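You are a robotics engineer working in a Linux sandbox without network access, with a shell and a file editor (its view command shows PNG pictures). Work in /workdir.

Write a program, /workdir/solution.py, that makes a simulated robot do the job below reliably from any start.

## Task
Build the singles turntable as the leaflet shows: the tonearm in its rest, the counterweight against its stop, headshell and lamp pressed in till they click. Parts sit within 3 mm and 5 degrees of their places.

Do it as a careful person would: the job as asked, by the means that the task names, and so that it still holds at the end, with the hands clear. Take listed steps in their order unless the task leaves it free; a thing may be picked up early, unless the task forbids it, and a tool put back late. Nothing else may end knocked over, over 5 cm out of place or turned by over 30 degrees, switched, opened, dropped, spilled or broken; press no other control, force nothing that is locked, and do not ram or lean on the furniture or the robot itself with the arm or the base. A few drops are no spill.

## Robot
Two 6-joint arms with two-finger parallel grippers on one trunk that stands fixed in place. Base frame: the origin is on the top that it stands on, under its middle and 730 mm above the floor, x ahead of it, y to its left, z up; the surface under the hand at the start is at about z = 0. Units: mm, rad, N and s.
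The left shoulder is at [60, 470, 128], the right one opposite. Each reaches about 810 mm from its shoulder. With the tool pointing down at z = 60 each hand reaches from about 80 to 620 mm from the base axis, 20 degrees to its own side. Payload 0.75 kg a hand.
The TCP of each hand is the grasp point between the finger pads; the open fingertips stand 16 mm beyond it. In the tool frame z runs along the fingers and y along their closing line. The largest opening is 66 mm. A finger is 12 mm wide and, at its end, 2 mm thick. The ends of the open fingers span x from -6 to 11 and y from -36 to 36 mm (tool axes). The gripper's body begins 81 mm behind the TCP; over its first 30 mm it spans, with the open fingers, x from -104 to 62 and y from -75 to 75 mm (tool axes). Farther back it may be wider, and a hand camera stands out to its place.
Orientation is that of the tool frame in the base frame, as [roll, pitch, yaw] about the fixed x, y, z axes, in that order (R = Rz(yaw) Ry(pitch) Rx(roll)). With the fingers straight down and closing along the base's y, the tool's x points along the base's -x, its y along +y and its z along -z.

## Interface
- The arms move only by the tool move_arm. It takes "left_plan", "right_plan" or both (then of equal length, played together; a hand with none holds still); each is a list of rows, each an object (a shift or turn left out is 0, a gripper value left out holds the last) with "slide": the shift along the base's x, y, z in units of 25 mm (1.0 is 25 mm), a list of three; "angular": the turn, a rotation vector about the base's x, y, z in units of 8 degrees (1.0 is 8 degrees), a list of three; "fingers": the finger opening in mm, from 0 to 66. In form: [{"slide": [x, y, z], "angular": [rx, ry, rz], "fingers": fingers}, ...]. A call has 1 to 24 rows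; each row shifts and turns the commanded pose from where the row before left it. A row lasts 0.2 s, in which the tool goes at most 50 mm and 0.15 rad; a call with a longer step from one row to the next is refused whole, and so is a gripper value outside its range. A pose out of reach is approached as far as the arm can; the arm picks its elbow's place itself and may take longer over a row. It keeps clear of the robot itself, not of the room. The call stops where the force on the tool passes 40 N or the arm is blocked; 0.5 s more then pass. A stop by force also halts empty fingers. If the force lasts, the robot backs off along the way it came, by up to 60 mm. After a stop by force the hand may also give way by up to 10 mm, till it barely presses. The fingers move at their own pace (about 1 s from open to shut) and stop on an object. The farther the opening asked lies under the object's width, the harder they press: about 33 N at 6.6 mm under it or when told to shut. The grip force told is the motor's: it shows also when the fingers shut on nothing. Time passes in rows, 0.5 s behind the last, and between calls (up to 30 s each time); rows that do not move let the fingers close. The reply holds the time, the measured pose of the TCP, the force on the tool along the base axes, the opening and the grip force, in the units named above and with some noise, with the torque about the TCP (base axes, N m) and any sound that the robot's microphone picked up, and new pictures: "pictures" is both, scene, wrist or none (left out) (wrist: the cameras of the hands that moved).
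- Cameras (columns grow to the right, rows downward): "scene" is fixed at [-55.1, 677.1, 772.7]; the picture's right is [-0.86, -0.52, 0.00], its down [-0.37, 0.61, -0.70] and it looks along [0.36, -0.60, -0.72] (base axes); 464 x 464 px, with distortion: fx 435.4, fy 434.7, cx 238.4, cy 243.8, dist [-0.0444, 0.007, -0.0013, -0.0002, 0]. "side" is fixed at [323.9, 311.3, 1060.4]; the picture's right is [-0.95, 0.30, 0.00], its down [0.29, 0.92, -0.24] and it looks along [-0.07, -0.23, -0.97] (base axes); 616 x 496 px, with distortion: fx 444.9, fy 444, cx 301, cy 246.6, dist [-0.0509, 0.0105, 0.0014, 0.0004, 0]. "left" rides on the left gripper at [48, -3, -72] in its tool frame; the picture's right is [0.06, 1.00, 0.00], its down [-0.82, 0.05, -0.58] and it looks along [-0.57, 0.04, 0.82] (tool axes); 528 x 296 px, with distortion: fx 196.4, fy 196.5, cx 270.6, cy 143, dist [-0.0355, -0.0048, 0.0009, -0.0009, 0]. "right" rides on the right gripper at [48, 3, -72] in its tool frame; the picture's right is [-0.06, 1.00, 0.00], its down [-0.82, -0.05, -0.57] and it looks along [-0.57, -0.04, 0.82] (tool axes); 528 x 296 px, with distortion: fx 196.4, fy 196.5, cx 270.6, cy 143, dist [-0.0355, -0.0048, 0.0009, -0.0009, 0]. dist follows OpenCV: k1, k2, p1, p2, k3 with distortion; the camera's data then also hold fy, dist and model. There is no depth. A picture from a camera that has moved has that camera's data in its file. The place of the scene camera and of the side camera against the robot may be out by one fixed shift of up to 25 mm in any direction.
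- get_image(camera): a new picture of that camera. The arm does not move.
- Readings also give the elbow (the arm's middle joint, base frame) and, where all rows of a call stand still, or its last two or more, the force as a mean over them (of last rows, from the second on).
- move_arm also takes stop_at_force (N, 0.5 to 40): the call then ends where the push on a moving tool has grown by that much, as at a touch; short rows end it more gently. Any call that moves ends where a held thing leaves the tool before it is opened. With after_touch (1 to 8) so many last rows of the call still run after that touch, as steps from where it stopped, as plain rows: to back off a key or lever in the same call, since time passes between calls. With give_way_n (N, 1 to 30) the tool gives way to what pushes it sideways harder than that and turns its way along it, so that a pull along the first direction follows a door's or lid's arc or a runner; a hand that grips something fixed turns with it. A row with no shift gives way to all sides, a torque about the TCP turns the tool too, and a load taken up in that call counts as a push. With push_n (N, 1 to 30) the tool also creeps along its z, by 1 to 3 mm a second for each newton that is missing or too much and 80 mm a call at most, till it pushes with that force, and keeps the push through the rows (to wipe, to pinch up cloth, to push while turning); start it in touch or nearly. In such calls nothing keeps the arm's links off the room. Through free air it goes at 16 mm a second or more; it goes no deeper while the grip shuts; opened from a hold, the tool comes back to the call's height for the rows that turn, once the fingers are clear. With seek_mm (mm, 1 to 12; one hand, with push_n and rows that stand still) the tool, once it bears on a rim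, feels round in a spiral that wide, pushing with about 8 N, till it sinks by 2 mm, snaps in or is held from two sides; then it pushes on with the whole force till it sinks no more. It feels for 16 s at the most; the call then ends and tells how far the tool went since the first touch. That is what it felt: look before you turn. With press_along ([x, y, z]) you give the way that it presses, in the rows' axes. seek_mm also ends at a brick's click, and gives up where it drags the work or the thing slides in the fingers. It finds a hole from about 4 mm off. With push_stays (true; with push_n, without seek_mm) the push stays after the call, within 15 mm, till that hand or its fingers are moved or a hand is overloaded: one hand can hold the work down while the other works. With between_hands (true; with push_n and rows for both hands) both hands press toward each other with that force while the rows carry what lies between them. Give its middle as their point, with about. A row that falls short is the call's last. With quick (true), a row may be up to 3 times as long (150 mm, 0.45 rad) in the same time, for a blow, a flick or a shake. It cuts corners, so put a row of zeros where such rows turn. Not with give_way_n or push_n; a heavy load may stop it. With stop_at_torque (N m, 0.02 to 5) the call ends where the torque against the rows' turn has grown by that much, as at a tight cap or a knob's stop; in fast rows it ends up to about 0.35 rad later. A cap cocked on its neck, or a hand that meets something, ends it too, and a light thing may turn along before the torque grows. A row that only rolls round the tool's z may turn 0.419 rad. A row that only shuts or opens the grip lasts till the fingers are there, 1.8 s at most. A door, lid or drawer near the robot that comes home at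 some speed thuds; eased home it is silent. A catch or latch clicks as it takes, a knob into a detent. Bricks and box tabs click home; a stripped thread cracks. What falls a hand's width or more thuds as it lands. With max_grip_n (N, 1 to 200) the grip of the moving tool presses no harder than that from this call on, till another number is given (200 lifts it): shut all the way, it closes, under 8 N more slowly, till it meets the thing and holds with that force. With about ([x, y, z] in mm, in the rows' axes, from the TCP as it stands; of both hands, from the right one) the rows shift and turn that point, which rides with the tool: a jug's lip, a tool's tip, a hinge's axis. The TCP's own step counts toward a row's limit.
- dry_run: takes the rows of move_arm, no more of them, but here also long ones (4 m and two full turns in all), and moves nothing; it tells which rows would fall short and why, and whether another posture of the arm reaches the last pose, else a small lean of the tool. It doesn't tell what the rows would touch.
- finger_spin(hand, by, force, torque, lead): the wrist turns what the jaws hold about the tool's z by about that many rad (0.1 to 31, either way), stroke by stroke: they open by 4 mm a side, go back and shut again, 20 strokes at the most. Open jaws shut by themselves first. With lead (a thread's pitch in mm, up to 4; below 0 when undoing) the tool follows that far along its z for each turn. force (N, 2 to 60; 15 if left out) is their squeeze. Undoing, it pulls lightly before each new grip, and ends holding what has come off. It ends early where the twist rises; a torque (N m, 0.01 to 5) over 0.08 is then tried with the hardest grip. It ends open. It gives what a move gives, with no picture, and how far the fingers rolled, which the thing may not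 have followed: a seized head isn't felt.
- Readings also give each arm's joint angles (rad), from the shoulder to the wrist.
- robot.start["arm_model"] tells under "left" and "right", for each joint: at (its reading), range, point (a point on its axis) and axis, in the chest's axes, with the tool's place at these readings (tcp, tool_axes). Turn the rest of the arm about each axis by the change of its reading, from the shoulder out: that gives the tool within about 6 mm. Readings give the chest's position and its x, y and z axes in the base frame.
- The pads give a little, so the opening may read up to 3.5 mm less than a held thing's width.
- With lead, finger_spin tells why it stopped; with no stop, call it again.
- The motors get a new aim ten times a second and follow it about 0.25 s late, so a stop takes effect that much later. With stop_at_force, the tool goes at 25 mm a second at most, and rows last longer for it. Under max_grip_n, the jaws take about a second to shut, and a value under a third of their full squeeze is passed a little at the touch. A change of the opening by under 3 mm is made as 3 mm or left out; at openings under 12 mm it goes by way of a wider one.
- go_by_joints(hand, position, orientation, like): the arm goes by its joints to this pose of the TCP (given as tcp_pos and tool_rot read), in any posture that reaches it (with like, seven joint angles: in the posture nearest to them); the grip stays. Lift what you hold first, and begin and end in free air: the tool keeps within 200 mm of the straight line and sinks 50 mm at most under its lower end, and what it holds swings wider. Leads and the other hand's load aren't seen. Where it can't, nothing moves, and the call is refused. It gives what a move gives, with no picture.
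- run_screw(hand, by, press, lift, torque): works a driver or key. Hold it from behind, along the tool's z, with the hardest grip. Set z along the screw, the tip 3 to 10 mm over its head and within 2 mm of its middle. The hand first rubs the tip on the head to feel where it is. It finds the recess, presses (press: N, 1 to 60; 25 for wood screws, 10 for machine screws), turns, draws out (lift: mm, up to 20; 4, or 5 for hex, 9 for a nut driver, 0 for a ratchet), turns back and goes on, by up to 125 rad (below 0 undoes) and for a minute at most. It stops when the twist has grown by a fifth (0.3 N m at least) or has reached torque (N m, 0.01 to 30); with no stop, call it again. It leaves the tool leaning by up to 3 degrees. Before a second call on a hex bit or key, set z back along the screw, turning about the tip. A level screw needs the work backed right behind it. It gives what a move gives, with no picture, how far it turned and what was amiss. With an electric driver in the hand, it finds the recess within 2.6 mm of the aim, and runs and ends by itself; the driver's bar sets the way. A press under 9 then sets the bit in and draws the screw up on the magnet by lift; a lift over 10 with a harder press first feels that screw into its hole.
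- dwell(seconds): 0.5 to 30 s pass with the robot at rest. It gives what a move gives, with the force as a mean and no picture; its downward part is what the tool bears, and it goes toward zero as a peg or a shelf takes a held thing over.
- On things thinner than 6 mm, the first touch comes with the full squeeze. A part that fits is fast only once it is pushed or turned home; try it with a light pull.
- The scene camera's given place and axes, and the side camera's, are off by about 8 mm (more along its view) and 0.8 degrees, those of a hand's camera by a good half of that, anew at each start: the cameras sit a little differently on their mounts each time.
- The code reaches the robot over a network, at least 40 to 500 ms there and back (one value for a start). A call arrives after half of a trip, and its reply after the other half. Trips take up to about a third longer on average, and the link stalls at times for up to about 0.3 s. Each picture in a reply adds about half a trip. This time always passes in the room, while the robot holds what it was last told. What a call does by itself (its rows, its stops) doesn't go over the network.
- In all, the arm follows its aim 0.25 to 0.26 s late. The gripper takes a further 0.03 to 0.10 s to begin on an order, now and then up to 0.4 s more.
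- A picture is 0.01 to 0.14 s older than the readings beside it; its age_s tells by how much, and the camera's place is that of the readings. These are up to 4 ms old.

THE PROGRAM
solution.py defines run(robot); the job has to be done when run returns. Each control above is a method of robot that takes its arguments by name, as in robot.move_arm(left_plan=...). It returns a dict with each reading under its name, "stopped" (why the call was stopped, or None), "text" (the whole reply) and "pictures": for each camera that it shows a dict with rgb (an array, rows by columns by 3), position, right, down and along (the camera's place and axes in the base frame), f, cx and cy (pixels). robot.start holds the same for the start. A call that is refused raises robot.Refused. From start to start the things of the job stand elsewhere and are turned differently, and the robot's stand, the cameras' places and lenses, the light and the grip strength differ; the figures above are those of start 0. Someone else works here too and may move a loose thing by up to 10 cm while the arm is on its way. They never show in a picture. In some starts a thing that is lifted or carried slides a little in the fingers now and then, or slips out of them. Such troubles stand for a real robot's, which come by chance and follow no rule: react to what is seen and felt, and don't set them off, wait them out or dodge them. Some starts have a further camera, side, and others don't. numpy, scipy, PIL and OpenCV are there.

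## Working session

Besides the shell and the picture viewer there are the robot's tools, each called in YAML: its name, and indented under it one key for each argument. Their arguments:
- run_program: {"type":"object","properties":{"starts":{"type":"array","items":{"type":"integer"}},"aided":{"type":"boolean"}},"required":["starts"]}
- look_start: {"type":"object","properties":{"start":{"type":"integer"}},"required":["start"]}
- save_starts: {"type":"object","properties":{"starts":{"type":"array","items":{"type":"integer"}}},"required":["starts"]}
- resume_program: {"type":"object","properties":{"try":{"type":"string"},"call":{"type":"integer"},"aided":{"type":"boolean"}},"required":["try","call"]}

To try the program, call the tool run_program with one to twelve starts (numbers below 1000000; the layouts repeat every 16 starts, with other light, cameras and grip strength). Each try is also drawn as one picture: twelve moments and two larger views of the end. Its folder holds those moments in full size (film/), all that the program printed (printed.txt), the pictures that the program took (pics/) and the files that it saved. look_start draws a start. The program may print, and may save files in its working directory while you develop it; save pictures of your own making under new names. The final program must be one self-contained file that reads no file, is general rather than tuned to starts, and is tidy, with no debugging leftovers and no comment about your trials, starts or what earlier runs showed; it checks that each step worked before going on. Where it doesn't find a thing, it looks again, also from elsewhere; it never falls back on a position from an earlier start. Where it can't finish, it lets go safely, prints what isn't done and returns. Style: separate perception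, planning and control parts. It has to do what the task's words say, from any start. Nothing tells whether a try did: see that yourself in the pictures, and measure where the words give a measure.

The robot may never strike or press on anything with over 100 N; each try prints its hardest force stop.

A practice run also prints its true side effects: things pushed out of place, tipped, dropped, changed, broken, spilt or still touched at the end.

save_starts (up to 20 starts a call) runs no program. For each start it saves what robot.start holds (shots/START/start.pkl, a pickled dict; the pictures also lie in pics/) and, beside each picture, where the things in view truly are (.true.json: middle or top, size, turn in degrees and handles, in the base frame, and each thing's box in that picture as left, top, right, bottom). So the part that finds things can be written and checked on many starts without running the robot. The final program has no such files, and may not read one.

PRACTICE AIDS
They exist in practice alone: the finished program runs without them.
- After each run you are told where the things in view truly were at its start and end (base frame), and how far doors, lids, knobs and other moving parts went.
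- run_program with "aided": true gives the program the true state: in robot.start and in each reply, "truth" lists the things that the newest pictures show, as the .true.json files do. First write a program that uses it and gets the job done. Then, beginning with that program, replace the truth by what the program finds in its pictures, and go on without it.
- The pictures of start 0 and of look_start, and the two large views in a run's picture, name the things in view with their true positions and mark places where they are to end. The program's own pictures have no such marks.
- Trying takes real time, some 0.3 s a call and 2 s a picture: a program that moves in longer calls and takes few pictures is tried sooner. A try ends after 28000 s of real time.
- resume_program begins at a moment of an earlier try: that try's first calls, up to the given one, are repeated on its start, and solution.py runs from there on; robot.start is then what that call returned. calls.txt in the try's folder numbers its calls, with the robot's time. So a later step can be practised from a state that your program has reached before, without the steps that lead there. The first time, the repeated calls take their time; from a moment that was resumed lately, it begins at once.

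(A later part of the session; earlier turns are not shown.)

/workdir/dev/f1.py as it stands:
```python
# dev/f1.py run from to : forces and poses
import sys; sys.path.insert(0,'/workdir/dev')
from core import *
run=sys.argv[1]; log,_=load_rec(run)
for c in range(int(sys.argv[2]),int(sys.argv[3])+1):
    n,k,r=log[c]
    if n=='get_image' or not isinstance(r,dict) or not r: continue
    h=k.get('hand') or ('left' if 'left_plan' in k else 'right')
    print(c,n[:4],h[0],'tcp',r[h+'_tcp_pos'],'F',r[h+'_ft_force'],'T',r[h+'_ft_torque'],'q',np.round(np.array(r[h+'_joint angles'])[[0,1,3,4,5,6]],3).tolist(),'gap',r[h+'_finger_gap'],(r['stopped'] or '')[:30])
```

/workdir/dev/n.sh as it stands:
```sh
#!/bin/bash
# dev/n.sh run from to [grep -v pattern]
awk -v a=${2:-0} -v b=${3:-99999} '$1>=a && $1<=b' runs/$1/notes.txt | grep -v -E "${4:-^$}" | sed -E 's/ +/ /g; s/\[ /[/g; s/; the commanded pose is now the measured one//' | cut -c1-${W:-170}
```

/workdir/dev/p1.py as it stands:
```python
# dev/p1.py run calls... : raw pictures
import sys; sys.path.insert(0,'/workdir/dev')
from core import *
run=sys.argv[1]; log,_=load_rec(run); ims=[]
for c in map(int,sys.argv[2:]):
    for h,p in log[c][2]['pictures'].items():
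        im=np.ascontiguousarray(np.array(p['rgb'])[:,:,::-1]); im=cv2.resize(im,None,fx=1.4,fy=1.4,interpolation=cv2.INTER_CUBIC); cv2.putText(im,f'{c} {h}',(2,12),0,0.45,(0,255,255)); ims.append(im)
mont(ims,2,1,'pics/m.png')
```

```bash
cd /workdir && diff -r dev/src_029 src; python dev/f1.py 032_start1002 910 930
```

```text
diff -r dev/src_029/30_camera.py src/30_camera.py
159a160
>         self.sides[(self.sides == TABLE) & (self.sides[:, ::-1] == FINGER)] = UNKNOWN     # anything may lie behind a finger
diff -r dev/src_029/40_find.py src/40_find.py
2,3c2,3
< WORK_AREA = np.array([[-40, -640], [760, 640]])
< SEARCH_SPOTS = [np.array([x, y, 10]) for x in (70, 200, 330, 460) for y in range(-585, 586, 130)]
---
> WORK_AREA = np.array([[-120, -640], [760, 640]])
> SEARCH_SPOTS = [np.array([x, y, 10]) for x in (-50, 70, 200, 330, 460) for y in range(-585, 586, 130)]
diff -r dev/src_029/60_control.py src/60_control.py
40a41,44
>     def bears(self, hand):
>         """Whether a hand is held up by more than the friction in its joints."""
>         return self.reply[f"{hand}_ft_force"][2] > 10
> 
215a220,222
>             bears = self.arms.bears(hand)
>             if bears:
>                 self.arms.relax(hand)
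217a225,226
>             if bears and attempt:
>                 break
229c238
<         """Push along a way with growing forces till something clicks or gives way, and tell whether it clicked.
---
>         """Push along a way with growing forces till something clicks or gives way.
241d249
<         return self.arms.clicks > clicks
910 move l tcp [-78.7, 105.9, 80.9] F [0.5, 0.9, -3.8] T [0.11, 0.04, 0.01] q [1.957, 0.222, 1.787, -0.047, 1.164, 0.33] gap 66.1 
912 move l tcp [-84.5, 110.1, 84.6] F [-0.9, -1.5, 3.4] T [0.15, -0.08, 0.04] q [1.972, 0.206, 1.796, -0.044, 1.161, -2.04] gap 66.1 
913 move l tcp [-77.4, 109.7, 79.6] F [0.1, 0.4, 2.4] T [-0.02, 0.03, 0.06] q [1.958, 0.208, 1.812, -0.051, 1.148, -2.279] gap 66.1 
915 move l tcp [-75.6, 113.4, 73.1] F [-0.6, -3.2, 2.0] T [0.13, -0.11, -0.02] q [1.953, 0.216, 1.824, -0.038, 1.145, -2.471] gap 66.1 
916 move l tcp [-75.5, 113.5, 72.9] F [0.5, 0.9, 1.3] T [-0.11, -0.03, -0.02] q [1.951, 0.216, 1.824, -0.038, 1.145, -2.473] gap 31.9 
918 move l tcp [-75.1, 113.5, 42.6] F [-1.5, -0.8, 3.3] T [0.13, -0.15, -0.04] q [1.95, 0.262, 1.874, -0.037, 1.044, -2.484] gap 31.9 
920 move l tcp [-77.4, 113.6, 24.8] F [-0.4, -0.5, 16.2] T [0.1, 0.1, -0.02] q [1.958, 0.291, 1.897, -0.045, 0.981, -2.466] gap 31.4 
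921 go_b l tcp [-77.1, 113.7, 24.8] F [1.9, 4.1, -0.7] T [-0.21, 0.14, 0.05] q [1.957, 0.291, 1.897, -0.045, 0.981, -2.466] gap 31.9 
922 move l tcp [-76.7, 112.0, 24.9] F [-0.5, 0.6, 18.0] T [0.2, 0.18, -0.06] q [1.96, 0.29, 1.899, -0.056, 0.974, -2.459] gap 31.1 
923 go_b l tcp [-76.3, 112.1, 25.0] F [2.4, 4.1, -1.1] T [-0.23, 0.14, 0.06] q [1.958, 0.29, 1.899, -0.056, 0.974, -2.459] gap 31.9 
924 move l tcp [-76.4, 111.9, 25.1] F [1.4, 3.4, -1.1] T [-0.13, 0.03, 0.01] q [1.958, 0.29, 1.899, -0.056, 0.974, -2.459] gap 31.9 
925 move l tcp [-75.0, 111.3, 79.7] F [0.5, -0.4, -4.8] T [-0.19, 0.06, -0.01] q [1.958, 0.199, 1.824, -0.058, 1.141, -2.461] gap 31.9 
926 move l tcp [227.0, 241.2, 326.3] F [3.9, -5.5, 4.1] T [-0.15, -0.17, 0.01] q [0.899, -0.295, 1.555, 0.059, 1.744, -2.032] gap 31.9 
927 move l tcp [272.9, 127.8, 243.9] F [-5.8, 7.5, -5.2] T [-0.01, -0.06, 0.03] q [0.911, 0.187, 1.295, 0.211, 1.717, -1.738] gap 31.9 
928 move l tcp [273.1, 127.4, 244.0] F [-3.8, 6.3, -3.3] T [0.05, 0.09, -0.02] q [0.913, 0.187, 1.293, 0.209, 1.717, -1.737] gap 66.1 
930 move l tcp [130.7, 165.2, 202.4] F [-0.7, -7.2, 2.4] T [0.17, -0.02, 0.11] q [1.77, -0.267, 2.107, -0.744, 1.283, 1.203] gap 66.1 
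```

```bash
cd /workdir && python dev/p1.py 032_start1002 911 914 917 919 && grep -n "MAST" src/*.py | head; ls runs/032_start1002 | head -20; ls runs | tail -5
```

```text
src/20_models.py:154:MAST = Shape([rod(Z, ORIGIN, 0, 75, 62, UNKNOWN, 0), rod(Z, ORIGIN, 75, 900, 36, UNKNOWN, 0)])
src/35_world.py:196:        things["mast"] = MAST.solids, Pose()
src/50_plan.py:189:        self.robot = [(MAST, Pose()), (GRIPPER, tool), *finger_parts(tool, other.gap),
src/50_plan.py:278:        others = [thing for other, thing in self.things.items() if other != name] + [(MAST, Pose())]
calls.txt
film
film.png
notes.txt
pics
printed.txt
rec.pkl
snap1002.pkl
snap1017.pkl
snap1030.pkl
snap1043.pkl
snap1056.pkl
snap1069.pkl
snap1083.pkl
snap191.pkl
snap25.pkl
snap287.pkl
snap293.pkl
snap297.pkl
snap435.pkl
030_start1010
030_start1011
031_start1002
031_start1005
032_start1002
```

View /workdir/pics/m.png

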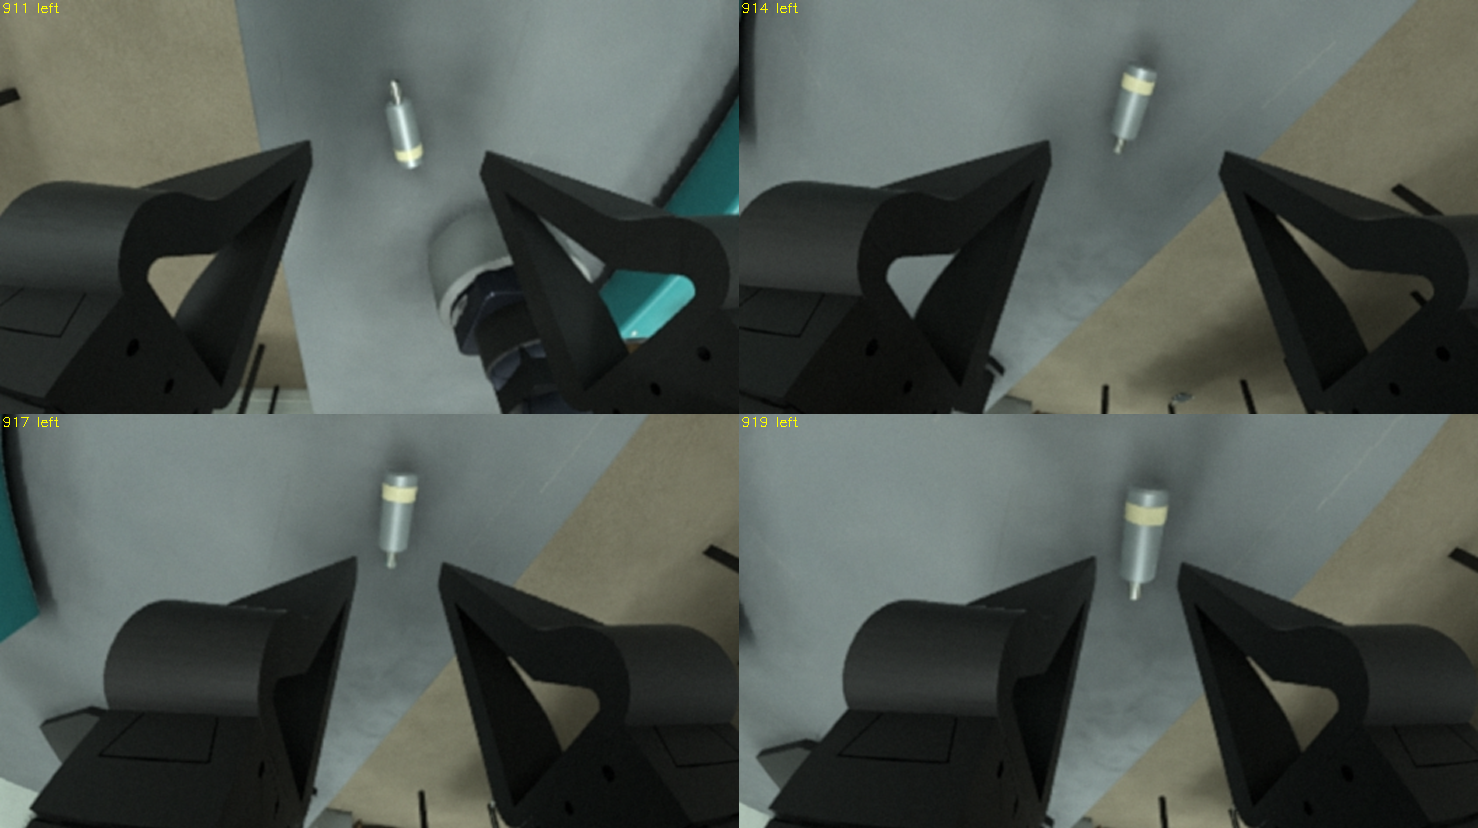

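```bash
cd /workdir && W=220 dev/m.sh 032_start1002 905 926; cat dev/m.sh; cat dev/trace.py | head -120
```

```text
 905 =look right
 907 =look right
 907 =sight lamp [m3 s0.77/18 o1.0] [m-12 s0.67/17 o0.5] [m-14 s0.69/20 o0.9]
 911 =look left
 914 =look left
 914 =sight lamp [m79 s0.66/159 o0.9] [m74 s0.65/157 o1.0] [m62 s0.69/152 o1.0]
 914 =locate lamp [-77.9 100. 10.3] t80.6 t-e [-4.1 4. -2.3] t90
 914 =sits lamp False aside 225.5 short -58.4 t80.6 [-77.9 100. 10.3] t80.6 t-e [-4.1 4. -2.3] t90
 914 take lamp
 914 =choose_grip lamp <left w14 d11 lean1 op32 c0.4> 37s
 914 grasp lamp
 917 =look left
 919 =look left
 923 UNABLE home_in left : the left hand does not come to rest where it should
 925 fit lamp
 925 locate plinth
#!/bin/bash
# dev/m.sh run from to [keep-supports regex] [grep -v]: compact notes
dev/n.sh $1 $2 $3 "=track [a-z]+ *$|${5:-^$}" | cat >/dev/null
awk -v a=${2:-0} -v b=${3:-99999} '$1>=a && $1<=b' runs/$1/notes.txt | grep -v -E "=track [a-z]+ *$|${5:-^$}" | python -c "
import sys,re
keep='${4:-zzz}'
for l in sys.stdin:
    l=re.sub(r'\b(plin|boar|plat|tone|weig|hub|adap|leaf|head|lamp)(\d+)/\d+!? ?',lambda m:m[0] if re.search(keep,m[1]) or '!' in m[0] else '',l)
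    l=re.sub(r' +',' ',l).replace('[ ','[').replace('true-est','t-e').replace(' tilt ',' t'); l=re.sub(r' \(\d+s\)| yaw \S+| [a-z]+ at ',' ',l)
    print(l.rstrip()[:${W:-170}])
"
# dev harness: records calls, traces job steps, replays an earlier record before going live
import pickle as _pickle, traceback as _tb, time as _time, json as _json, os as _os
np.set_printoptions(precision=1,suppress=True,linewidth=220)
_TRUE={'spoked platter':'platter','spindle hub':'hub','tonearm':'tonearm','centre adapter':'adapter','counterweight':'weight','headshell':'headshell','stylus lamp':'lamp','turntable plinth':'plinth','parts board':'board','turntable leaflet':'leaflet'}
class Done(BaseException): pass
class Rec:
    def __init__(s,robot,old=None):
        s.robot=robot; s.old=old or []; s.start=old[0][2] if old else robot.start; s.Refused=robot.Refused if robot else ValueError
        s.log=[('start',{},s.start)]; s.notes=[]; s.depth=0; s.t0=_time.time(); s.truth={}; s.snaps=[]
    def __getattr__(s,n):
        def g(**k):
            if len(s.log)<len(s.old):
                n0,k0,r=s.old[len(s.log)]
                if n0!=n or set(k0)!=set(k): raise Done(f'replay differs at {len(s.log)}: {n0} {set(k0)} / {n} {set(k)}')
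            elif s.robot is None: raise Done('end of record')
            else:
                try: r=getattr(s.robot,n)(**k)
                except s.Refused as e: r=('refused',str(e))
            s.log.append((n,k,r))
            if isinstance(r,tuple): s.note('REFUSED',r[1][:200]); raise s.Refused(r[1])
            for t in r.get('truth') or []: s.truth[_TRUE.get(t['name'],t['name'])]=t
            lines=[l for l in r.get('text','').split('\n') if l and not l.startswith(('time_s','left_','right_','chest','truth','left joints','right joints','stopped in','force stops so far','stops so far'))]
            if n!='get_image' and (lines or r.get('stopped')): s.note('>>',(r.get('stopped') or '').replace('; the commanded pose is now the measured one','').replace('stopped in ',''),' | '.join(lines)[:400])
            return r
        return g
    def note(s,*a):
        line=f'{len(s.log)-1:4d} '+' '*s.depth+' '.join(str(x) for x in a); s.notes.append(line)
        if s.robot is None and _os.environ.get('V'): print(line,flush=True)
    def save(s):
        for n,k,r in s.log:
            if isinstance(r,dict):
                for p in r.get('pictures',{}).values(): p['rgb']=np.asarray(p['rgb'],np.uint8)
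        _pickle.dump((s.log,s.notes),open('rec.pkl','wb')); open('notes.txt','w').write('\n'.join(s.notes)+'\n')
REC=None; JOB=None
def _short(v):
    if isinstance(v,Stance): return f"<{v.hand} w{v.grip.width:g} d{v.grip.spot[2]:g} lean{degrees_between(v.tool.R[:,2],-Z):.0f} op{v.opening:.0f} c{v.cost:.1f}>"
    if isinstance(v,Misfit): return f'aside {v.aside:.1f} short {v.short:.1f} tilt {v.tilt:.1f}'
    if isinstance(v,Support): return f'{v.share*100:.0f}/{v.count:.0f}'
    if isinstance(v,Handover): return _short(v.giving)+_short(v.taking)+f' c{v.cost:.1f}'
    if isinstance(v,Pose): return str(v.t)
    if isinstance(v,(float,np.floating)): return f'{v:.2f}'
    if isinstance(v,tuple): return ' '.join(map(_short,v))
    if isinstance(v,(str,int,bool,np.bool_)): return str(v)
    if isinstance(v,dict) and v and isinstance(next(iter(v.values())),Support): return ' '.join(f'{k[:4]}{s.share*100:.0f}/{s.count:.0f}'+'!'*int(s.denies) for k,s in v.items() if s.count>8 and 'finger' not in k)
    if isinstance(v,list) and v and isinstance(v[0],Sighting): return ' '.join(f'[m{f.merit:.0f} s{f.support.share:.2f}/{f.support.count:.0f} o{f.odds/max(f.pixels,1):.1f}]' for f in v[:3])
    return ''
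def _where(name):
    W=JOB.world
    if name not in W.parent: return '-'
    P=JOB.motion.pose(name); c=P(SHAPES[name].centre)
    out=f'{name} at {c} tilt {degrees_between(P.R[:,2],Z):.1f}'
    if name in REC.truth: t=REC.truth[name]; out+=f" true-est {np.array(t['centre'])-c} tilt {t['tilt']} yaw {t['yaw']}"
    return out
def _trace(owner,name,enter=False,after=None):
    f=owner[name] if isinstance(owner,dict) else getattr(owner,name,None)
    if f is None: return
    def g(*a,**k):
        label=name+' '+' '.join(x for x in a if isinstance(x,str)); t=_time.time()
        if enter: REC.note(label,f'({_time.time()-REC.t0:.0f}s)'); REC.depth+=1
        try: r=f(*a,**k)
        except Unable as e:
            if not hasattr(e,'noted'): e.noted=1; REC.note('UNABLE',label,':',e)
            raise
        except Exception:
            if name in ('fit','review','put_down','withdraw','survey'): REC.note('CRASH',_tb.format_exc()[-700:].replace('\n',' / '))
            raise
        finally: REC.depth-=enter
        extra=after(a,r) if after else ''
        if not enter or _short(r) or extra: REC.note('='+label,_short(r),extra,f'{_time.time()-t:.0f}s' if _time.time()-t>5 and not enter else '')
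        return r
    if isinstance(owner,dict): owner[name]=g
    else: setattr(owner,name,g)
def _held(a,r):
    W=JOB.world; n=[n for n,p in W.parent.items() if p==a[1]]
    return '' if not n else f'| held {W.mean[n[0]].t} ax {W.mean[n[0]].R[:,2]*57.3} gap {JOB.arms.gap(a[1])} | '+_where(n[0])
import io as _io
class _P(_pickle.Pickler):
    def persistent_id(s,o): return o.__name__ if isinstance(o,type) and globals().get(o.__name__) is o and o.__module__==Pose.__module__ else 'REC' if o is REC else None
class _U(_pickle.Unpickler):
    def persistent_load(s,n): return globals()[n]
def snap(extra=None):
    if REC.robot is None: return
    with open(f'snap{len(REC.log)-1}.pkl','wb') as f: _P(f).dump((vars(JOB),extra))
def _snapping(owner,name):
    f=getattr(owner,name)
    def g(*a,**k): snap((name,a[1:])); return f(*a,**k)
    setattr(owner,name,g)
exec(open('/workdir/dev/hooks.py').read())
_run=run
def run(robot,old=None,cfg=None):
    global REC
    cfg=cfg or (_json.load(open('/workdir/dev/cfg.json')) if robot else {})
    REC=Rec(robot,old); init=Job.__init__
    def grab(s,r):
        global JOB; JOB=s
        if cfg.get('fresh'):
            now=REC.start; REC.start=_pickle.load(open(f"/workdir/runs/{cfg['fresh']}/rec.pkl",'rb'))[0][0][2]; REC.log[0]=('start',{},REC.start)
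            relax=Arms.relax; Arms.relax=lambda *a:None; init(s,r); Arms.relax=relax; s.arms._read(now)
            for h in HANDS: s.arms.relax(h)
            return
        if not cfg.get('resume'): return init(s,r)
        state,extra=_U(open(f"/workdir/runs/{cfg['resume']}/snap{cfg['call']}.pkl",'rb')).load(); vars(s).update(state); s.seated=set(s.seated); vars(s.world).setdefault('shunned',{h:[] for h in HANDS}); s.clicked=set(state.get('clicked',state.get('pressed')))
        REC.log+=[('skipped',{},{})]*cfg['call']
        if cfg.get('exec'): exec(open('/workdir/dev/'+cfg['exec']).read(),globals()); experiment(s,*extra[1])
    Job.__init__=grab
    try: _run(REC)
    except Done as e: print(e)
    except Exception: REC.note(_tb.format_exc()[-900:]); print(_tb.format_exc().strip().split('\n')[-1])
    Job.__init__=init
    if robot: REC.note('END',f'{_time.time()-REC.t0:.0f}s'); REC.save()
```

```bash
cd /workdir && cat src/35_world.py
```

```text
HANDS = ("left", "right")
OTHER = {"left": "right", "right": "left"}
FINGER_NAMES = {hand: [f"{hand} finger {index}" for index in (0, 1)] for hand in HANDS}

# Rounds of a fit: each is a search width and the falling tolerances with which edges are matched, in pixels.
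NEAR = ((9, (4, 2.5, 1.8)), (5, (1.8, 1.3)), (4, (1, 0.8, 0.8)))
FAR = ((36, (20, 14, 10)), (20, (9, 6, 4))) + NEAR


def spread(shift, angle):
    """The independent ways in which a pose may be off, one a column, from their sizes in mm and degrees."""
    return np.diag(np.r_[np.broadcast_to(shift, 3), np.radians(np.broadcast_to(angle, 3))])


# How a thing may shift unseen: one that lies anyhow, and one that can only slide on the table.
TUMBLING = spread(4, 12)
SLIDING = spread((6, 6, 0.02), (0.01, 0.01, 3))


def slipping(held):
    """How a thing may shift in the fingers: it slides along the pads and turns about them."""
    lever = np.eye(6)
    lever[:3, 3:] = skew(PAD - held.t)
    return lever @ spread((4, 0.4, 4), (2.5, 10, 2.5))


@dataclass
class Posture:
    """What an arm's motors read."""
    angles: np.ndarray
    gap: float


@dataclass(eq=False)
class View:
    """A hand camera's picture with the postures that both arms had."""
    hand: str
    picture: Picture
    postures: dict


class World:
    """A joint estimate of where the things are and of how the arms and their cameras differ from the readings.

    Each entry of mean is a Pose or a vector and has its rows in one covariance. A thing's pose is kept in the
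    frame of its parent: the base (None), a hand or the thing that it sits on. Each view has an entry for the error
    of its own. A thing's slack is the spread of a shift that it may undergo unseen.
    """

    WANDER = spread(0.9, 0.25)

    def __init__(self, linkages, mounts):
        self.linkages = linkages
        self.mean, self.sizes, self.parent, self.slack, self.views = {}, {}, {}, {}, []
        self.covariance = np.zeros((0, 0))
        self.shunned = {hand: [] for hand in HANDS}     # the poses at which each hand has run into trouble
        for hand in HANDS:
            offsets, sags = np.radians([1.2, 1.2, 1.5, 3, 2, 2]), np.full(6, 0.008)
            self._add((hand, "joints"), np.zeros(12), np.diag(np.r_[offsets, sags]))
            self._add((hand, "tool"), Pose(), spread(2.0, 0.4))
            self._add((hand, "mount"), mounts[hand], spread(4.0, 0.4))

    # ---- bookkeeping

    def copy(self):
        other = copy.copy(self)
        for name in ("mean", "sizes", "parent", "slack", "views", "covariance"):
            setattr(other, name, getattr(self, name).copy())
        return other

    def adopt(self, other):
        vars(self).update(vars(other.copy()))

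    def _rows(self, key):
        start = sum(itertools.islice(self.sizes.values(), list(self.sizes).index(key)))
        return slice(start, start + self.sizes[key])

    def _add(self, key, value, doubts):
        self.mean[key], self.sizes[key] = value, len(doubts)
        self.covariance = block_diag(self.covariance, doubts @ doubts.T)

    def _drop(self, key):
        rows = self._rows(key)
        self.covariance = np.delete(np.delete(self.covariance, rows, 0), rows, 1)
        del self.mean[key], self.sizes[key]

    def doubt(self, key, doubts):
        self.covariance[self._rows(key), self._rows(key)] += doubts @ doubts.T

    def loosen(self, name, share=1.0):
        self.doubt(name, share * self.slack[name])

    def put(self, name, pose, slack, parent=None, share=1.0):
        """Set a thing anew, doubted by a share of its slack."""
        self.forget(name)
        self._add(name, pose, share * slack)
        self.parent[name], self.slack[name] = parent, slack

    def hold(self, name, hand, held):
        self.put(name, held, slipping(held), hand, 0.4)

    def forget(self, name):
        if name in self.parent:
            self._drop(name)
            del self.parent[name], self.slack[name]

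    def add_view(self, view):
        """Take in a view; its error is the more like that of the hand's last view the nearer the two are."""
        last, share = self._last_view(view.hand, view.postures[view.hand].angles)
        self._add(view, np.zeros(6), np.sqrt(1 - share ** 2) * self.WANDER)
        if last:
            old, new = self._rows(last), self._rows(view)
            self.mean[view] = share * self.mean[last]
            self.covariance[new] += share * self.covariance[old]
            self.covariance[:, new] += share * self.covariance[:, old]
        self.views.append(view)
        for name in self.parent:
            self.doubt(name, spread(0.04, 0.01))

    def drop_views(self):
        """Let go of all views but each hand's last."""
        last = {view.hand: view for view in self.views}.values()
        for view in self.views:
            if view not in last:
                self._drop(view)
        self.views = list(last)

    # ---- the arms

    def _last_view(self, hand, angles):
        for view in reversed(self.views):
            if view.hand == hand:
                then, now = map(self.linkages[hand].pose, (view.postures[hand].angles, angles))
                return view, 0.97 * np.exp(-now.apart(then, 250) / 200)
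        return None, 0.0

    def _joint_errors(self, hand, angles):
        """How the offsets and the sags of the joints enter their true angles."""
        return np.hstack([np.eye(6), np.diag(self.linkages[hand].jacobian(angles)[2] / 300)])

    def tool(self, hand, angles, view=None):
        """The tool's true pose at these readings."""
        last, share = (view, 1.0) if view else self._last_view(hand, angles)
        true = angles + self._joint_errors(hand, angles) @ self.mean[hand, "joints"]
        pose = self.linkages[hand].pose(true) @ self.mean[hand, "tool"]
        return pose.nudged(share * self.mean[last]) if last else pose

    def angles_for(self, hand, pose, like=None):
        """The readings at which the tool truly has this pose, or None out of reach."""
        linkage = self.linkages[hand]
        true = linkage.solve(pose @ self.mean[hand, "tool"].inv, like)
        if true is None:
            return None
        angles = true - self._joint_errors(hand, true) @ self.mean[hand, "joints"]
        for _ in range(2):
            slopes = linkage.jacobian(true) / [[200], [200], [200], [1], [1], [1]]
            miss = self.tool(hand, angles).step_to(pose) / [200, 200, 200, 1, 1, 1]
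            angles = angles + np.linalg.solve(slopes.T @ slopes + 1e-4 * np.eye(6), slopes.T @ miss)
        return angles

    def view_tool(self, view, hand=None):
        hand = hand or view.hand
        return self.tool(hand, view.postures[hand].angles, view if hand == view.hand else None)

    def camera(self, view):
        return self.view_tool(view) @ self.mean[view.hand, "mount"]

    # ---- the things

    def _parent_pose(self, name, view):
        parent = self.parent[name]
        return Pose() if parent is None else self.view_tool(view, parent) if parent in HANDS else self.pose(parent)

    def pose(self, name, view=None):
        """A thing's pose in the base frame; a held thing needs the view that tells its hand's posture."""
        return self._parent_pose(name, view) @ self.mean[name]

    def centre(self, name):
        return self.pose(name)(SHAPES[name].centre)

    def children(self, parent):
        return [name for name in self.parent if self.parent[name] == parent]

    def family(self, name):
        """A thing and all that rides on it."""
        return [name] + [rider for child in self.children(name) for rider in self.family(child)]

    def standing(self, without=()):
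        """The things that no hand holds, by name, as (shape, pose)."""
        return {name: (SHAPES[name], self.pose(name)) for name, parent in self.parent.items()
                if parent not in HANDS and name not in without}

    def scene(self, view, without=()):
        """All that a view may show, by name, as (solids, pose)."""
        things = {name: (SHAPES[name].solids, self.pose(name, view)) for name in self.parent if name not in without}
        things["mast"] = MAST.solids, Pose()
        for hand, posture in view.postures.items():
            tool = self.view_tool(view, hand)
            for index, (shape, pose) in enumerate(arm_parts(self.linkages[hand], posture.angles)):
                things[f"{hand} arm {index}"] = shape.solids, pose
            if hand != view.hand:
                things["other hand"] = GRIPPER.solids + ([] if self.children(hand) else SPAN.solids), tool
            if hand == view.hand or self.children(hand):
                for name, (shape, pose) in zip(FINGER_NAMES[hand], finger_parts(tool, posture.gap)):
                    things[name] = shape.solids, pose
        return things

    # ---- fitting to pictures

    def _linearise(self, view, names, search):
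        """The edges of the named things in a view, and how they move in it with each entry of the estimate."""
        scene, camera = self.scene(view), self.camera(view)
        order, things = list(scene), list(scene.values())
        measure_cast(view.picture, things, camera)
        edges = Edges(view.picture, things, camera, [order.index(name) for name in names if name in scene], search)
        if not len(edges.owner):
            return None
        slopes = edges.slopes(camera)

        def effect(origin, axes=np.eye(3)):
            return np.c_[slopes @ axes, np.cross(edges.world - origin, slopes) @ axes]

        jacobian = np.zeros((len(slopes), len(self.covariance)))
        jacobian[:, self._rows((view.hand, "mount"))] = -effect(camera.t, self.view_tool(view).R)
        edges.names = np.array(order, object)[edges.owner]
        for name in set(edges.names) & set(self.parent):
            own, link = edges.names == name, name
            while link in self.parent:
                jacobian[own, self._rows(link)] = effect(scene[link][1].t, self._parent_pose(link, view).R)[own]
                link = self.parent[link]
        for hand, posture in view.postures.items():
            carried = np.isin(edges.names, FINGER_NAMES[hand] + self.children(hand))[:, None] - 1.0 * (hand == view.hand)
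            tool = self.view_tool(view, hand)
            last, share = (view, 1.0) if hand == view.hand else self._last_view(hand, posture.angles)
            by_joints = self.linkages[hand].jacobian(posture.angles) @ self._joint_errors(hand, posture.angles)
            jacobian[:, self._rows((hand, "tool"))] = carried * effect(tool.t, tool.R)
            jacobian[:, self._rows((hand, "joints"))] = carried * effect(tool.t) @ by_joints
            if last:
                jacobian[:, self._rows(last)] = carried * effect(tool.t) * share
        _, solid, count = np.unique(edges.owner * 100 + edges.solid, return_inverse=True, return_counts=True)
        edges.weight = edges.trust / (1 + count[solid] / 40)
        return edges, jacobian

    def fit(self, views, names, rounds=NEAR):
        """Bring the estimate into line with the edges of the named things in the views, and tell each one's support."""
        prior = np.linalg.inv(self.covariance)
        total = np.zeros(len(prior))
        for search, blurs in rounds:
            seen = [pair for pair in (self._linearise(view, names, search) for view in views) if pair]
            step = np.zeros(len(prior))
            for blur in blurs:
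                information, pull = prior.copy(), -prior @ total
                for edges, jacobian in seen:
                    offset, sure = edges.assign(jacobian @ step, blur)
                    weighted = jacobian * (0.6 * sure * edges.weight / blur ** 2)[:, None]
                    information += weighted.T @ jacobian
                    pull += weighted.T @ offset
                step = np.linalg.solve(information, pull)
            total += step
            for key, value in self.mean.items():
                change = step[self._rows(key)]
                self.mean[key] = value.nudged(change) if isinstance(value, Pose) else value + change
        self.covariance = np.linalg.inv(information)
        self.covariance = (self.covariance + self.covariance.T) / 2
        found, count = dict.fromkeys(names, 0.0), dict.fromkeys(names, 0.0)
        for edges, jacobian in seen:
            sure = edges.assign(jacobian @ step, 0.9)[1]
            for name in names:
                own = edges.names == name
                found[name] += edges.trust[own] @ sure[own]
                count[name] += edges.trust[own].sum()
        return {name: Support(found[name] / max(count[name], 1e-6), count[name]) for name in names}


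@dataclass
class Support:
    """The share of a thing's edges that the pictures bear out, and how many were in view."""
    share: float
    count: float

    @property
    def matched(self):
        return self.share * self.count

    @property
    def weak(self):
        return self.count > 15 and self.share < 0.6

    @property
    def denies(self):
        return self.count > 15 and self.share < 0.3
```

```bash
cd /workdir && export OMP_NUM_THREADS=1 OPENBLAS_NUM_THREADS=1 && cat dev/c5.py && python dev/c5.py 032_start1002 | tail -20; cat dev/hooks.py; cat dev/base.py | head -30; python dev/f1.py 032_start1002 940 1002 | cut -c1-110 | grep -v "^... move r"
```

```text
# dev/c5.py run : mount, tool and joint estimates along the run
import sys; sys.path.insert(0,'/workdir/dev')
from core import *
run=sys.argv[1]
calls=sorted(int(f.split('snap')[1][:-4]) for f in glob.glob(f'runs/{run}/snap*.pkl'))
for c in calls[:int(sys.argv[2]) if len(sys.argv)>2 else 99]:
    S,extra=load_snap(run,c); W=S['world']; A=S['arms']
    for h in HANDS:
        d=A.mounts[h].step_to(W.mean[h,'mount']); t=Pose().step_to(W.mean[h,'tool']); sd=np.sqrt(np.diag(W.covariance)[W._rows((h,'mount'))])
        print(c,extra[0][:4],extra[1][0][:4],h[0],'mount',d[:3],np.degrees(d[3:]),'sd',sd[:3],'tool',t[:3],np.degrees(t[3:]),'j',np.degrees(W.mean[h,'joints'][:6]).round(1))
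925 fit lamp l mount [ 0.12 -9.29 -6.77] [-0.65  0.18 -0.28] sd [0.04 0.08 0.07] tool [ 1.65  0.14 -1.71] [ 0.1  -0.18  0.05] j [ 0.7  0.   0.3 -2.7 -2.1 -2.3]
925 fit lamp r mount [ 2.66 -3.26 -1.43] [-0.5  -0.07  0.65] sd [0.02 0.05 0.03] tool [ 1.63  0.41 -1.3 ] [-0.04  0.16 -0.23] j [ 0.9  0.5 -0.5 -3.6 -0.5  1.8]
950 fit lamp l mount [ 0.13 -9.29 -6.79] [-0.65  0.18 -0.28] sd [0.04 0.07 0.07] tool [ 1.66  0.15 -2.04] [ 0.09 -0.18  0.07] j [ 0.7  0.2  0.2 -2.7 -2.1 -2.3]
950 fit lamp r mount [ 2.66 -3.26 -1.43] [-0.5  -0.07  0.65] sd [0.02 0.05 0.03] tool [ 1.63  0.41 -1.34] [-0.04  0.17 -0.24] j [ 0.9  0.5 -0.4 -3.6 -0.5  1.8]
976 fit lamp l mount [ 0.13 -9.28 -6.8 ] [-0.64  0.19 -0.28] sd [0.04 0.07 0.07] tool [ 1.68  0.14 -2.19] [ 0.08 -0.19  0.1 ] j [ 0.7  0.3  0.2 -2.7 -2.1 -2.3]
976 fit lamp r mount [ 2.66 -3.26 -1.43] [-0.5  -0.07  0.65] sd [0.02 0.05 0.03] tool [ 1.63  0.41 -1.37] [-0.04  0.17 -0.24] j [ 0.9  0.5 -0.4 -3.6 -0.5  1.8]
1002 fit lamp l mount [ 0.14 -9.28 -6.81] [-0.64  0.19 -0.28] sd [0.04 0.07 0.06] tool [ 1.72  0.13 -2.37] [ 0.08 -0.2   0.12] j [ 0.7  0.3  0.3 -2.7 -2.2 -2.3]
1002 fit lamp r mount [ 2.66 -3.26 -1.43] [-0.5  -0.07  0.65] sd [0.02 0.05 0.03] tool [ 1.63  0.4  -1.39] [-0.04  0.17 -0.24] j [ 0.9  0.5 -0.4 -3.6 -0.5  1.8]
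1017 fit lamp l mount [ 0.14 -9.28 -6.82] [-0.64  0.19 -0.28] sd [0.04 0.07 0.06] tool [ 1.72  0.12 -2.45] [ 0.07 -0.2   0.15] j [ 0.7  0.4  0.3 -2.7 -2.2 -2.3]
1017 fit lamp r mount [ 2.66 -3.26 -1.43] [-0.5  -0.07  0.65] sd [0.02 0.05 0.03] tool [ 1.64  0.4  -1.4 ] [-0.04  0.17 -0.24] j [ 0.9  0.5 -0.4 -3.6 -0.5  1.8]
1030 fit lamp l mount [ 0.15 -9.29 -6.84] [-0.64  0.19 -0.28] sd [0.04 0.07 0.06] tool [ 1.74  0.1  -2.48] [ 0.07 -0.21  0.17] j [ 0.8  0.4  0.3 -2.7 -2.2 -2.3]
1030 fit lamp r mount [ 2.66 -3.26 -1.43] [-0.5  -0.07  0.65] sd [0.02 0.05 0.03] tool [ 1.64  0.4  -1.42] [-0.04  0.17 -0.24] j [ 0.9  0.5 -0.4 -3.6 -0.5  1.8]
1043 fit lamp l mount [ 0.15 -9.29 -6.85] [-0.65  0.19 -0.29] sd [0.04 0.07 0.06] tool [ 1.77  0.09 -2.53] [ 0.07 -0.21  0.2 ] j [ 0.8  0.4  0.3 -2.7 -2.2 -2.3]
1043 fit lamp r mount [ 2.66 -3.26 -1.43] [-0.5  -0.07  0.65] sd [0.02 0.05 0.03] tool [ 1.64  0.39 -1.44] [-0.04  0.17 -0.24] j [ 0.9  0.5 -0.4 -3.6 -0.5  1.8]
1056 fit lamp l mount [ 0.16 -9.3  -6.86] [-0.65  0.19 -0.29] sd [0.04 0.06 0.06] tool [ 1.77  0.09 -2.56] [ 0.08 -0.22  0.22] j [ 0.8  0.5  0.3 -2.8 -2.2 -2.3]
1056 fit lamp r mount [ 2.66 -3.26 -1.43] [-0.5  -0.07  0.65] sd [0.02 0.05 0.03] tool [ 1.64  0.39 -1.45] [-0.04  0.17 -0.24] j [ 0.9  0.5 -0.4 -3.6 -0.5  1.8]
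1069 fit lamp l mount [ 0.16 -9.31 -6.87] [-0.65  0.19 -0.29] sd [0.04 0.06 0.06] tool [ 1.77  0.09 -2.57] [ 0.08 -0.22  0.25] j [ 0.8  0.5  0.3 -2.8 -2.2 -2.3]
1069 fit lamp r mount [ 2.66 -3.26 -1.43] [-0.5  -0.07  0.65] sd [0.02 0.05 0.03] tool [ 1.64  0.38 -1.47] [-0.04  0.17 -0.24] j [ 0.9  0.5 -0.4 -3.6 -0.5  1.8]
1083 fit lamp l mount [ 0.17 -9.31 -6.88] [-0.65  0.19 -0.29] sd [0.03 0.06 0.06] tool [ 1.79  0.1  -2.57] [ 0.08 -0.22  0.27] j [ 0.8  0.5  0.3 -2.8 -2.2 -2.4]
1083 fit lamp r mount [ 2.66 -3.26 -1.43] [-0.5  -0.07  0.65] sd [0.02 0.05 0.03] tool [ 1.64  0.38 -1.48] [-0.05  0.18 -0.24] j [ 0.9  0.5 -0.4 -3.6 -0.5  1.8]
def _mis(a,r): return _short(JOB.misfit(a[1])) if a[1] in JOB.world.parent else ''
def _arm(a,r):
    h=a[1]; W=JOB.world; n=W.children(h)
    return f'{a[3]}N '+(_mis((0,n[0]),0) if n else str(JOB.motion.tool(h)(FINGERTIP)))+f' gap {a[0].gap(h)}'
def _push(a,r):
    h=a[1]; W=JOB.world; L=a[0].linkages[h]; d=L.pose(a[2]).step_to(L.pose(a[0].angles(h))); n=W.children(h)
    return f'{np.linalg.norm(a[3]):.0f}N off {d[:3]} {np.degrees(d[3:])} F{a[0].reply[h+"_ft_force"]} '+(_mis((0,n[0]),0) if n else '')
_survey=Scout.survey; Scout.survey=lambda s: None if s.world.parent else _survey(s)
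_trace(Scout,'survey',True); _trace(Job,'fit',True); _trace(Scout,'locate',True,lambda a,r:_where(a[1])); _trace(Scout,'look_across',True,lambda a,r:_where(a[1]))
for _n in ('take','hand_over','put_down','poke'): _trace(Job,_n,True,lambda a,r:_where(a[1]))
_trace(Job,'grasp',True,lambda a,r:f'gap {JOB.arms.gap(a[2].hand)}'); _trace(Job,'make_ready')
for _n in ('present','insert','glide','release'): _trace(Job,_n,True,_mis)
_trace(Job,'withdraw',False,_mis)
_trace(Job,'sits',False,lambda a,r:_mis(a,r)+' '+_where(a[1]))
for _n in ('press',): _trace(Arms,_n,False,_arm)
_trace(Motion,'advance',False,lambda a,r:_mis((0,JOB.world.children(a[1])[0]),0)+f' F{a[0].arms.reply[a[1]+"_ft_force"]}')
_trace(Arms,'push',False,_push)
_trace(Scout,'look',False,_held); _trace(Motion,'home_in',False,lambda a,r:'%.2f'%np.linalg.norm(a[0].tool(a[1])(a[4])-a[2](a[4]),axis=1).max()); _trace(globals(),'sight'); _trace(globals(),'choose_grip'); _trace(globals(),'track')
for _n in ('fit','present'): _snapping(Job,_n)
_trace(Job,'review',True,lambda a,r:str(a[1] in JOB.seated))
import numpy as np, pickle, time
from scipy.spatial.transform import Rotation as Rot
def unit(v):
    v=np.asarray(v,float); return v/np.linalg.norm(v)
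DOWN=np.diag([-1.,1,-1])
def Rz(a): return Rot.from_euler('z',a,degrees=True).as_matrix()
def Ry(a): return Rot.from_euler('y',a,degrees=True).as_matrix()
def Rx(a): return Rot.from_euler('x',a,degrees=True).as_matrix()
class X:
    def __init__(s,robot):
        s.r=robot; s.last=robot.start; s.log=[]
        s.cmd={h:s.pose(h) for h in('left','right')}
    def pose(s,h):
        return np.array(s.last[h+'_tcp_pos'],float), Rot.from_euler('xyz',s.last[h+'_tool_rot']).as_matrix()
    def rec(s,tag,rep):
        s.last={**s.last,**rep}
        s.log.append((tag,rep))
    def go(s,h,p,R,fingers=None,pictures='none',step=40,tag='',rel='cmd',**kw):
        p0,R0=s.cmd[h] if rel=='cmd' else s.pose(h)
        d=np.array(p,float)-p0; w=Rot.from_matrix(R@R0.T).as_rotvec()
        n=max(1,int(np.ceil(max(np.linalg.norm(d)/step,np.linalg.norm(w)/0.14))))
        rows=[{'slide':list(d/n/25),'angular':list(np.degrees(w)/n/8)} for i in range(n)]
        if fingers is not None: rows[0]['fingers']=fingers
        while rows:
            a,rows=rows[:24],rows[24:]
            rep=s.r.move_arm(**{h+'_plan':a},pictures=pictures if not rows else 'none',**kw)
            s.rec(tag,rep)
        s.cmd[h]=(np.array(p,float),R)
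        q,Q=s.pose(h)
        print(tag,h,'cmd',np.round(p,1),'err',np.round(q-p,1),np.round(np.degrees(Rot.from_matrix(Q@R.T).as_rotvec()),1),rep['stopped'],rep[h+'_ft_force'],rep['time_s'])
940 move l tcp [-78.6, 117.7, 74.9] F [-3.4, -5.6, -2.6] T [-0.05, 0.18, 0.01] q [2.105, 0.077, 2.061, -0.414,
941 move l tcp [-77.5, 117.5, 75.3] F [-1.5, -5.0, -3.7] T [-0.05, 0.14, -0.05] q [2.105, 0.077, 2.061, -0.421
943 move l tcp [-74.9, 106.4, 43.7] F [-0.4, 0.6, 3.6] T [0.19, -0.14, 0.1] q [2.079, 0.162, 2.07, -0.445, 0.7
945 move l tcp [-74.1, 99.8, 28.1] F [0.2, 9.8, 18.5] T [0.37, 0.13, -0.05] q [2.068, 0.206, 2.072, -0.471, 0.
946 go_b l tcp [-73.6, 99.9, 28.3] F [2.6, 2.1, 0.3] T [-0.11, 0.27, -0.08] q [2.068, 0.206, 2.072, -0.471, 0.
947 move l tcp [-75.2, 96.8, 28.1] F [3.8, 14.9, 14.6] T [0.39, 0.02, -0.08] q [2.066, 0.211, 2.065, -0.473, 0
948 go_b l tcp [-74.3, 97.0, 28.2] F [2.0, 3.6, 0.7] T [-0.14, 0.2, -0.06] q [2.065, 0.211, 2.063, -0.473, 0.6
949 move l tcp [-74.3, 96.9, 28.4] F [2.3, 2.7, -0.8] T [-0.06, 0.06, -0.06] q [2.065, 0.211, 2.063, -0.473, 0
950 move l tcp [-79.8, 115.7, 78.1] F [0.5, -0.3, -6.5] T [-0.17, 0.1, -0.09] q [2.105, 0.073, 2.053, -0.414, 
951 move l tcp [115.8, 167.0, 205.0] F [-1.8, -6.4, 0.3] T [-0.08, 0.22, -0.12] q [1.88, -0.332, 2.211, -0.88,
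952 move l tcp [117.0, 167.8, 205.0] F [-1.9, -6.0, -0.4] T [-0.01, -0.02, -0.02] q [1.88, -0.333, 2.218, -0.8
954 move l tcp [246.3, 134.3, 231.9] F [-4.2, 6.7, -4.8] T [-0.15, -0.18, 0.03] q [1.023, 0.12, 1.408, 0.079, 
955 move l tcp [273.3, 130.4, 244.5] F [-5.7, 6.6, -5.1] T [-0.09, -0.08, 0.0] q [0.906, 0.188, 1.29, 0.211, 1
957 move l tcp [-103.3, 131.2, 120.3] F [3.6, 8.6, -2.2] T [-0.13, 0.14, 0.02] q [2.053, 0.223, 1.655, -0.063,
958 move l tcp [-88.8, 93.6, 83.1] F [3.4, 8.5, -1.2] T [-0.08, 0.12, -0.06] q [2.044, 0.401, 1.539, -0.195, 1
960 move l tcp [-45.0, 210.1, 350.2] F [3.9, 6.3, -6.4] T [0.21, -0.04, 0.03] q [2.112, -0.07, 1.267, -0.262, 
961 move l tcp [-89.9, 102.5, 89.6] F [-1.5, -0.2, 3.1] T [0.17, -0.21, -0.02] q [2.093, 0.305, 1.663, -0.278,
962 move l tcp [-90.0, 103.0, 84.6] F [-1.4, -0.7, 3.5] T [0.15, -0.15, 0.01] q [2.093, 0.311, 1.674, -0.278, 
964 move l tcp [-67.2, 158.9, 348.9] F [4.5, 7.4, -5.9] T [0.13, -0.08, 0.07] q [2.096, 0.042, 1.127, -0.26, 2
965 move l tcp [-78.8, 122.6, 349.7] F [3.7, 8.9, -7.8] T [0.19, -0.15, 0.08] q [2.044, 0.075, 1.075, -0.185, 
966 move l tcp [-78.3, 119.4, 74.8] F [-0.8, -0.5, 3.6] T [0.13, -0.12, 0.01] q [2.039, 0.12, 1.965, -0.209, 0
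967 move l tcp [-78.4, 120.4, 72.8] F [0.4, -1.4, 2.3] T [0.15, -0.17, 0.02] q [2.037, 0.12, 1.974, -0.208, 0.
969 move l tcp [-78.1, 115.2, 41.6] F [-1.1, -1.4, 4.0] T [0.2, -0.06, 0.06] q [2.028, 0.19, 1.998, -0.218, 0.
971 move l tcp [-77.8, 112.6, 25.1] F [0.4, 6.6, 22.0] T [0.34, 0.22, -0.08] q [2.021, 0.225, 2.014, -0.22, 0.
972 go_b l tcp [-77.3, 112.7, 25.2] F [3.2, 3.5, 1.4] T [-0.18, 0.23, -0.04] q [2.019, 0.225, 2.014, -0.22, 0.
973 move l tcp [-78.0, 109.8, 25.1] F [0.1, 7.3, 22.7] T [0.27, 0.14, -0.12] q [2.021, 0.229, 2.011, -0.229, 0
974 go_b l tcp [-77.5, 109.9, 25.2] F [1.2, 3.2, 0.3] T [-0.2, 0.22, 0.03] q [2.019, 0.227, 2.011, -0.229, 0.7
975 move l tcp [-77.5, 109.8, 25.4] F [1.3, 1.6, -1.7] T [-0.13, 0.04, -0.05] q [2.019, 0.227, 2.011, -0.229, 
976 move l tcp [-80.1, 119.5, 79.0] F [0.1, -0.2, -5.7] T [-0.22, 0.08, -0.05] q [2.04, 0.108, 1.967, -0.208, 
977 move l tcp [268.8, 128.3, 242.6] F [-6.1, 7.5, -5.9] T [-0.14, -0.18, -0.01] q [0.922, 0.176, 1.309, 0.204
978 move l tcp [273.4, 129.6, 242.3] F [-5.7, 6.6, -4.4] T [-0.04, -0.12, 0.02] q [0.909, 0.188, 1.297, 0.209,
979 move l tcp [273.5, 130.0, 242.5] F [-5.9, 6.6, -4.7] T [-0.09, -0.2, 0.09] q [0.906, 0.19, 1.295, 0.213, 1
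981 move l tcp [132.6, 164.9, 203.4] F [-0.4, -4.9, 0.6] T [-0.03, 0.09, -0.01] q [1.765, -0.269, 2.105, -0.74
982 move l tcp [114.0, 166.6, 203.6] F [-2.3, -6.4, 0.7] T [0.15, -0.03, 0.18] q [1.881, -0.33, 2.213, -0.876,
984 move l tcp [3.7, 138.8, 96.7] F [2.5, 6.5, 0.1] T [0.1, -0.17, 0.08] q [1.984, 0.077, 1.998, -0.452, 1.21,
985 move l tcp [-91.1, 111.8, 82.4] F [4.7, 6.5, -0.2] T [0.09, -0.15, 0.04] q [2.129, 0.213, 1.829, -0.344, 1
987 move l tcp [-79.7, 136.0, 348.5] F [-6.0, -9.7, 7.4] T [-0.2, 0.06, -0.07] q [2.126, 0.134, 1.018, -0.328,
988 move l tcp [-76.2, 136.6, 274.0] F [-0.9, -0.3, 3.5] T [0.12, -0.14, 0.0] q [2.115, 0.103, 1.325, -0.298, 
989 move l tcp [-88.3, 103.6, 83.1] F [-0.5, -1.9, 3.1] T [0.17, -0.16, 0.01] q [2.091, 0.307, 1.684, -0.279, 
991 move l tcp [-82.6, 124.6, 347.5] F [-0.7, 0.1, 3.4] T [0.17, -0.1, 0.14] q [2.129, -0.035, 1.251, -0.318, 
992 move l tcp [-83.8, 125.8, 73.2] F [-1.3, -0.3, 4.5] T [0.2, -0.09, 0.09] q [2.133, 0.065, 2.086, -0.428, 0
993 move l tcp [-83.4, 126.2, 71.8] F [0.7, 1.0, 2.8] T [-0.03, -0.07, -0.03] q [2.131, 0.068, 2.086, -0.428, 
995 move l tcp [-78.4, 113.9, 43.0] F [-0.7, -0.1, 3.5] T [0.17, -0.09, 0.06] q [2.1, 0.148, 2.093, -0.457, 0.
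997 move l tcp [-77.7, 106.1, 28.2] F [3.2, 16.3, 16.4] T [0.42, 0.08, -0.05] q [2.086, 0.195, 2.089, -0.482, 
998 go_b l tcp [-77.2, 106.1, 28.3] F [3.0, 3.7, 1.9] T [-0.04, 0.25, -0.1] q [2.086, 0.195, 2.089, -0.483, 0.
999 move l tcp [-78.3, 103.7, 28.1] F [1.3, 10.5, 16.7] T [0.24, 0.19, -0.15] q [2.082, 0.197, 2.089, -0.485, 
1000 go_b l tcp [-78.0, 103.7, 28.2] F [2.4, 2.6, 2.1] T [-0.08, 0.2, -0.09] q [2.082, 0.197, 2.089, -0.485, 0
1001 move l tcp [-78.0, 103.7, 28.3] F [0.7, 1.6, -0.1] T [-0.04, 0.08, 0.01] q [2.082, 0.197, 2.089, -0.485, 
1002 move l tcp [-84.1, 121.9, 79.0] F [0.7, -0.6, -5.8] T [-0.18, 0.1, -0.1] q [2.128, 0.061, 2.07, -0.424, 0
```

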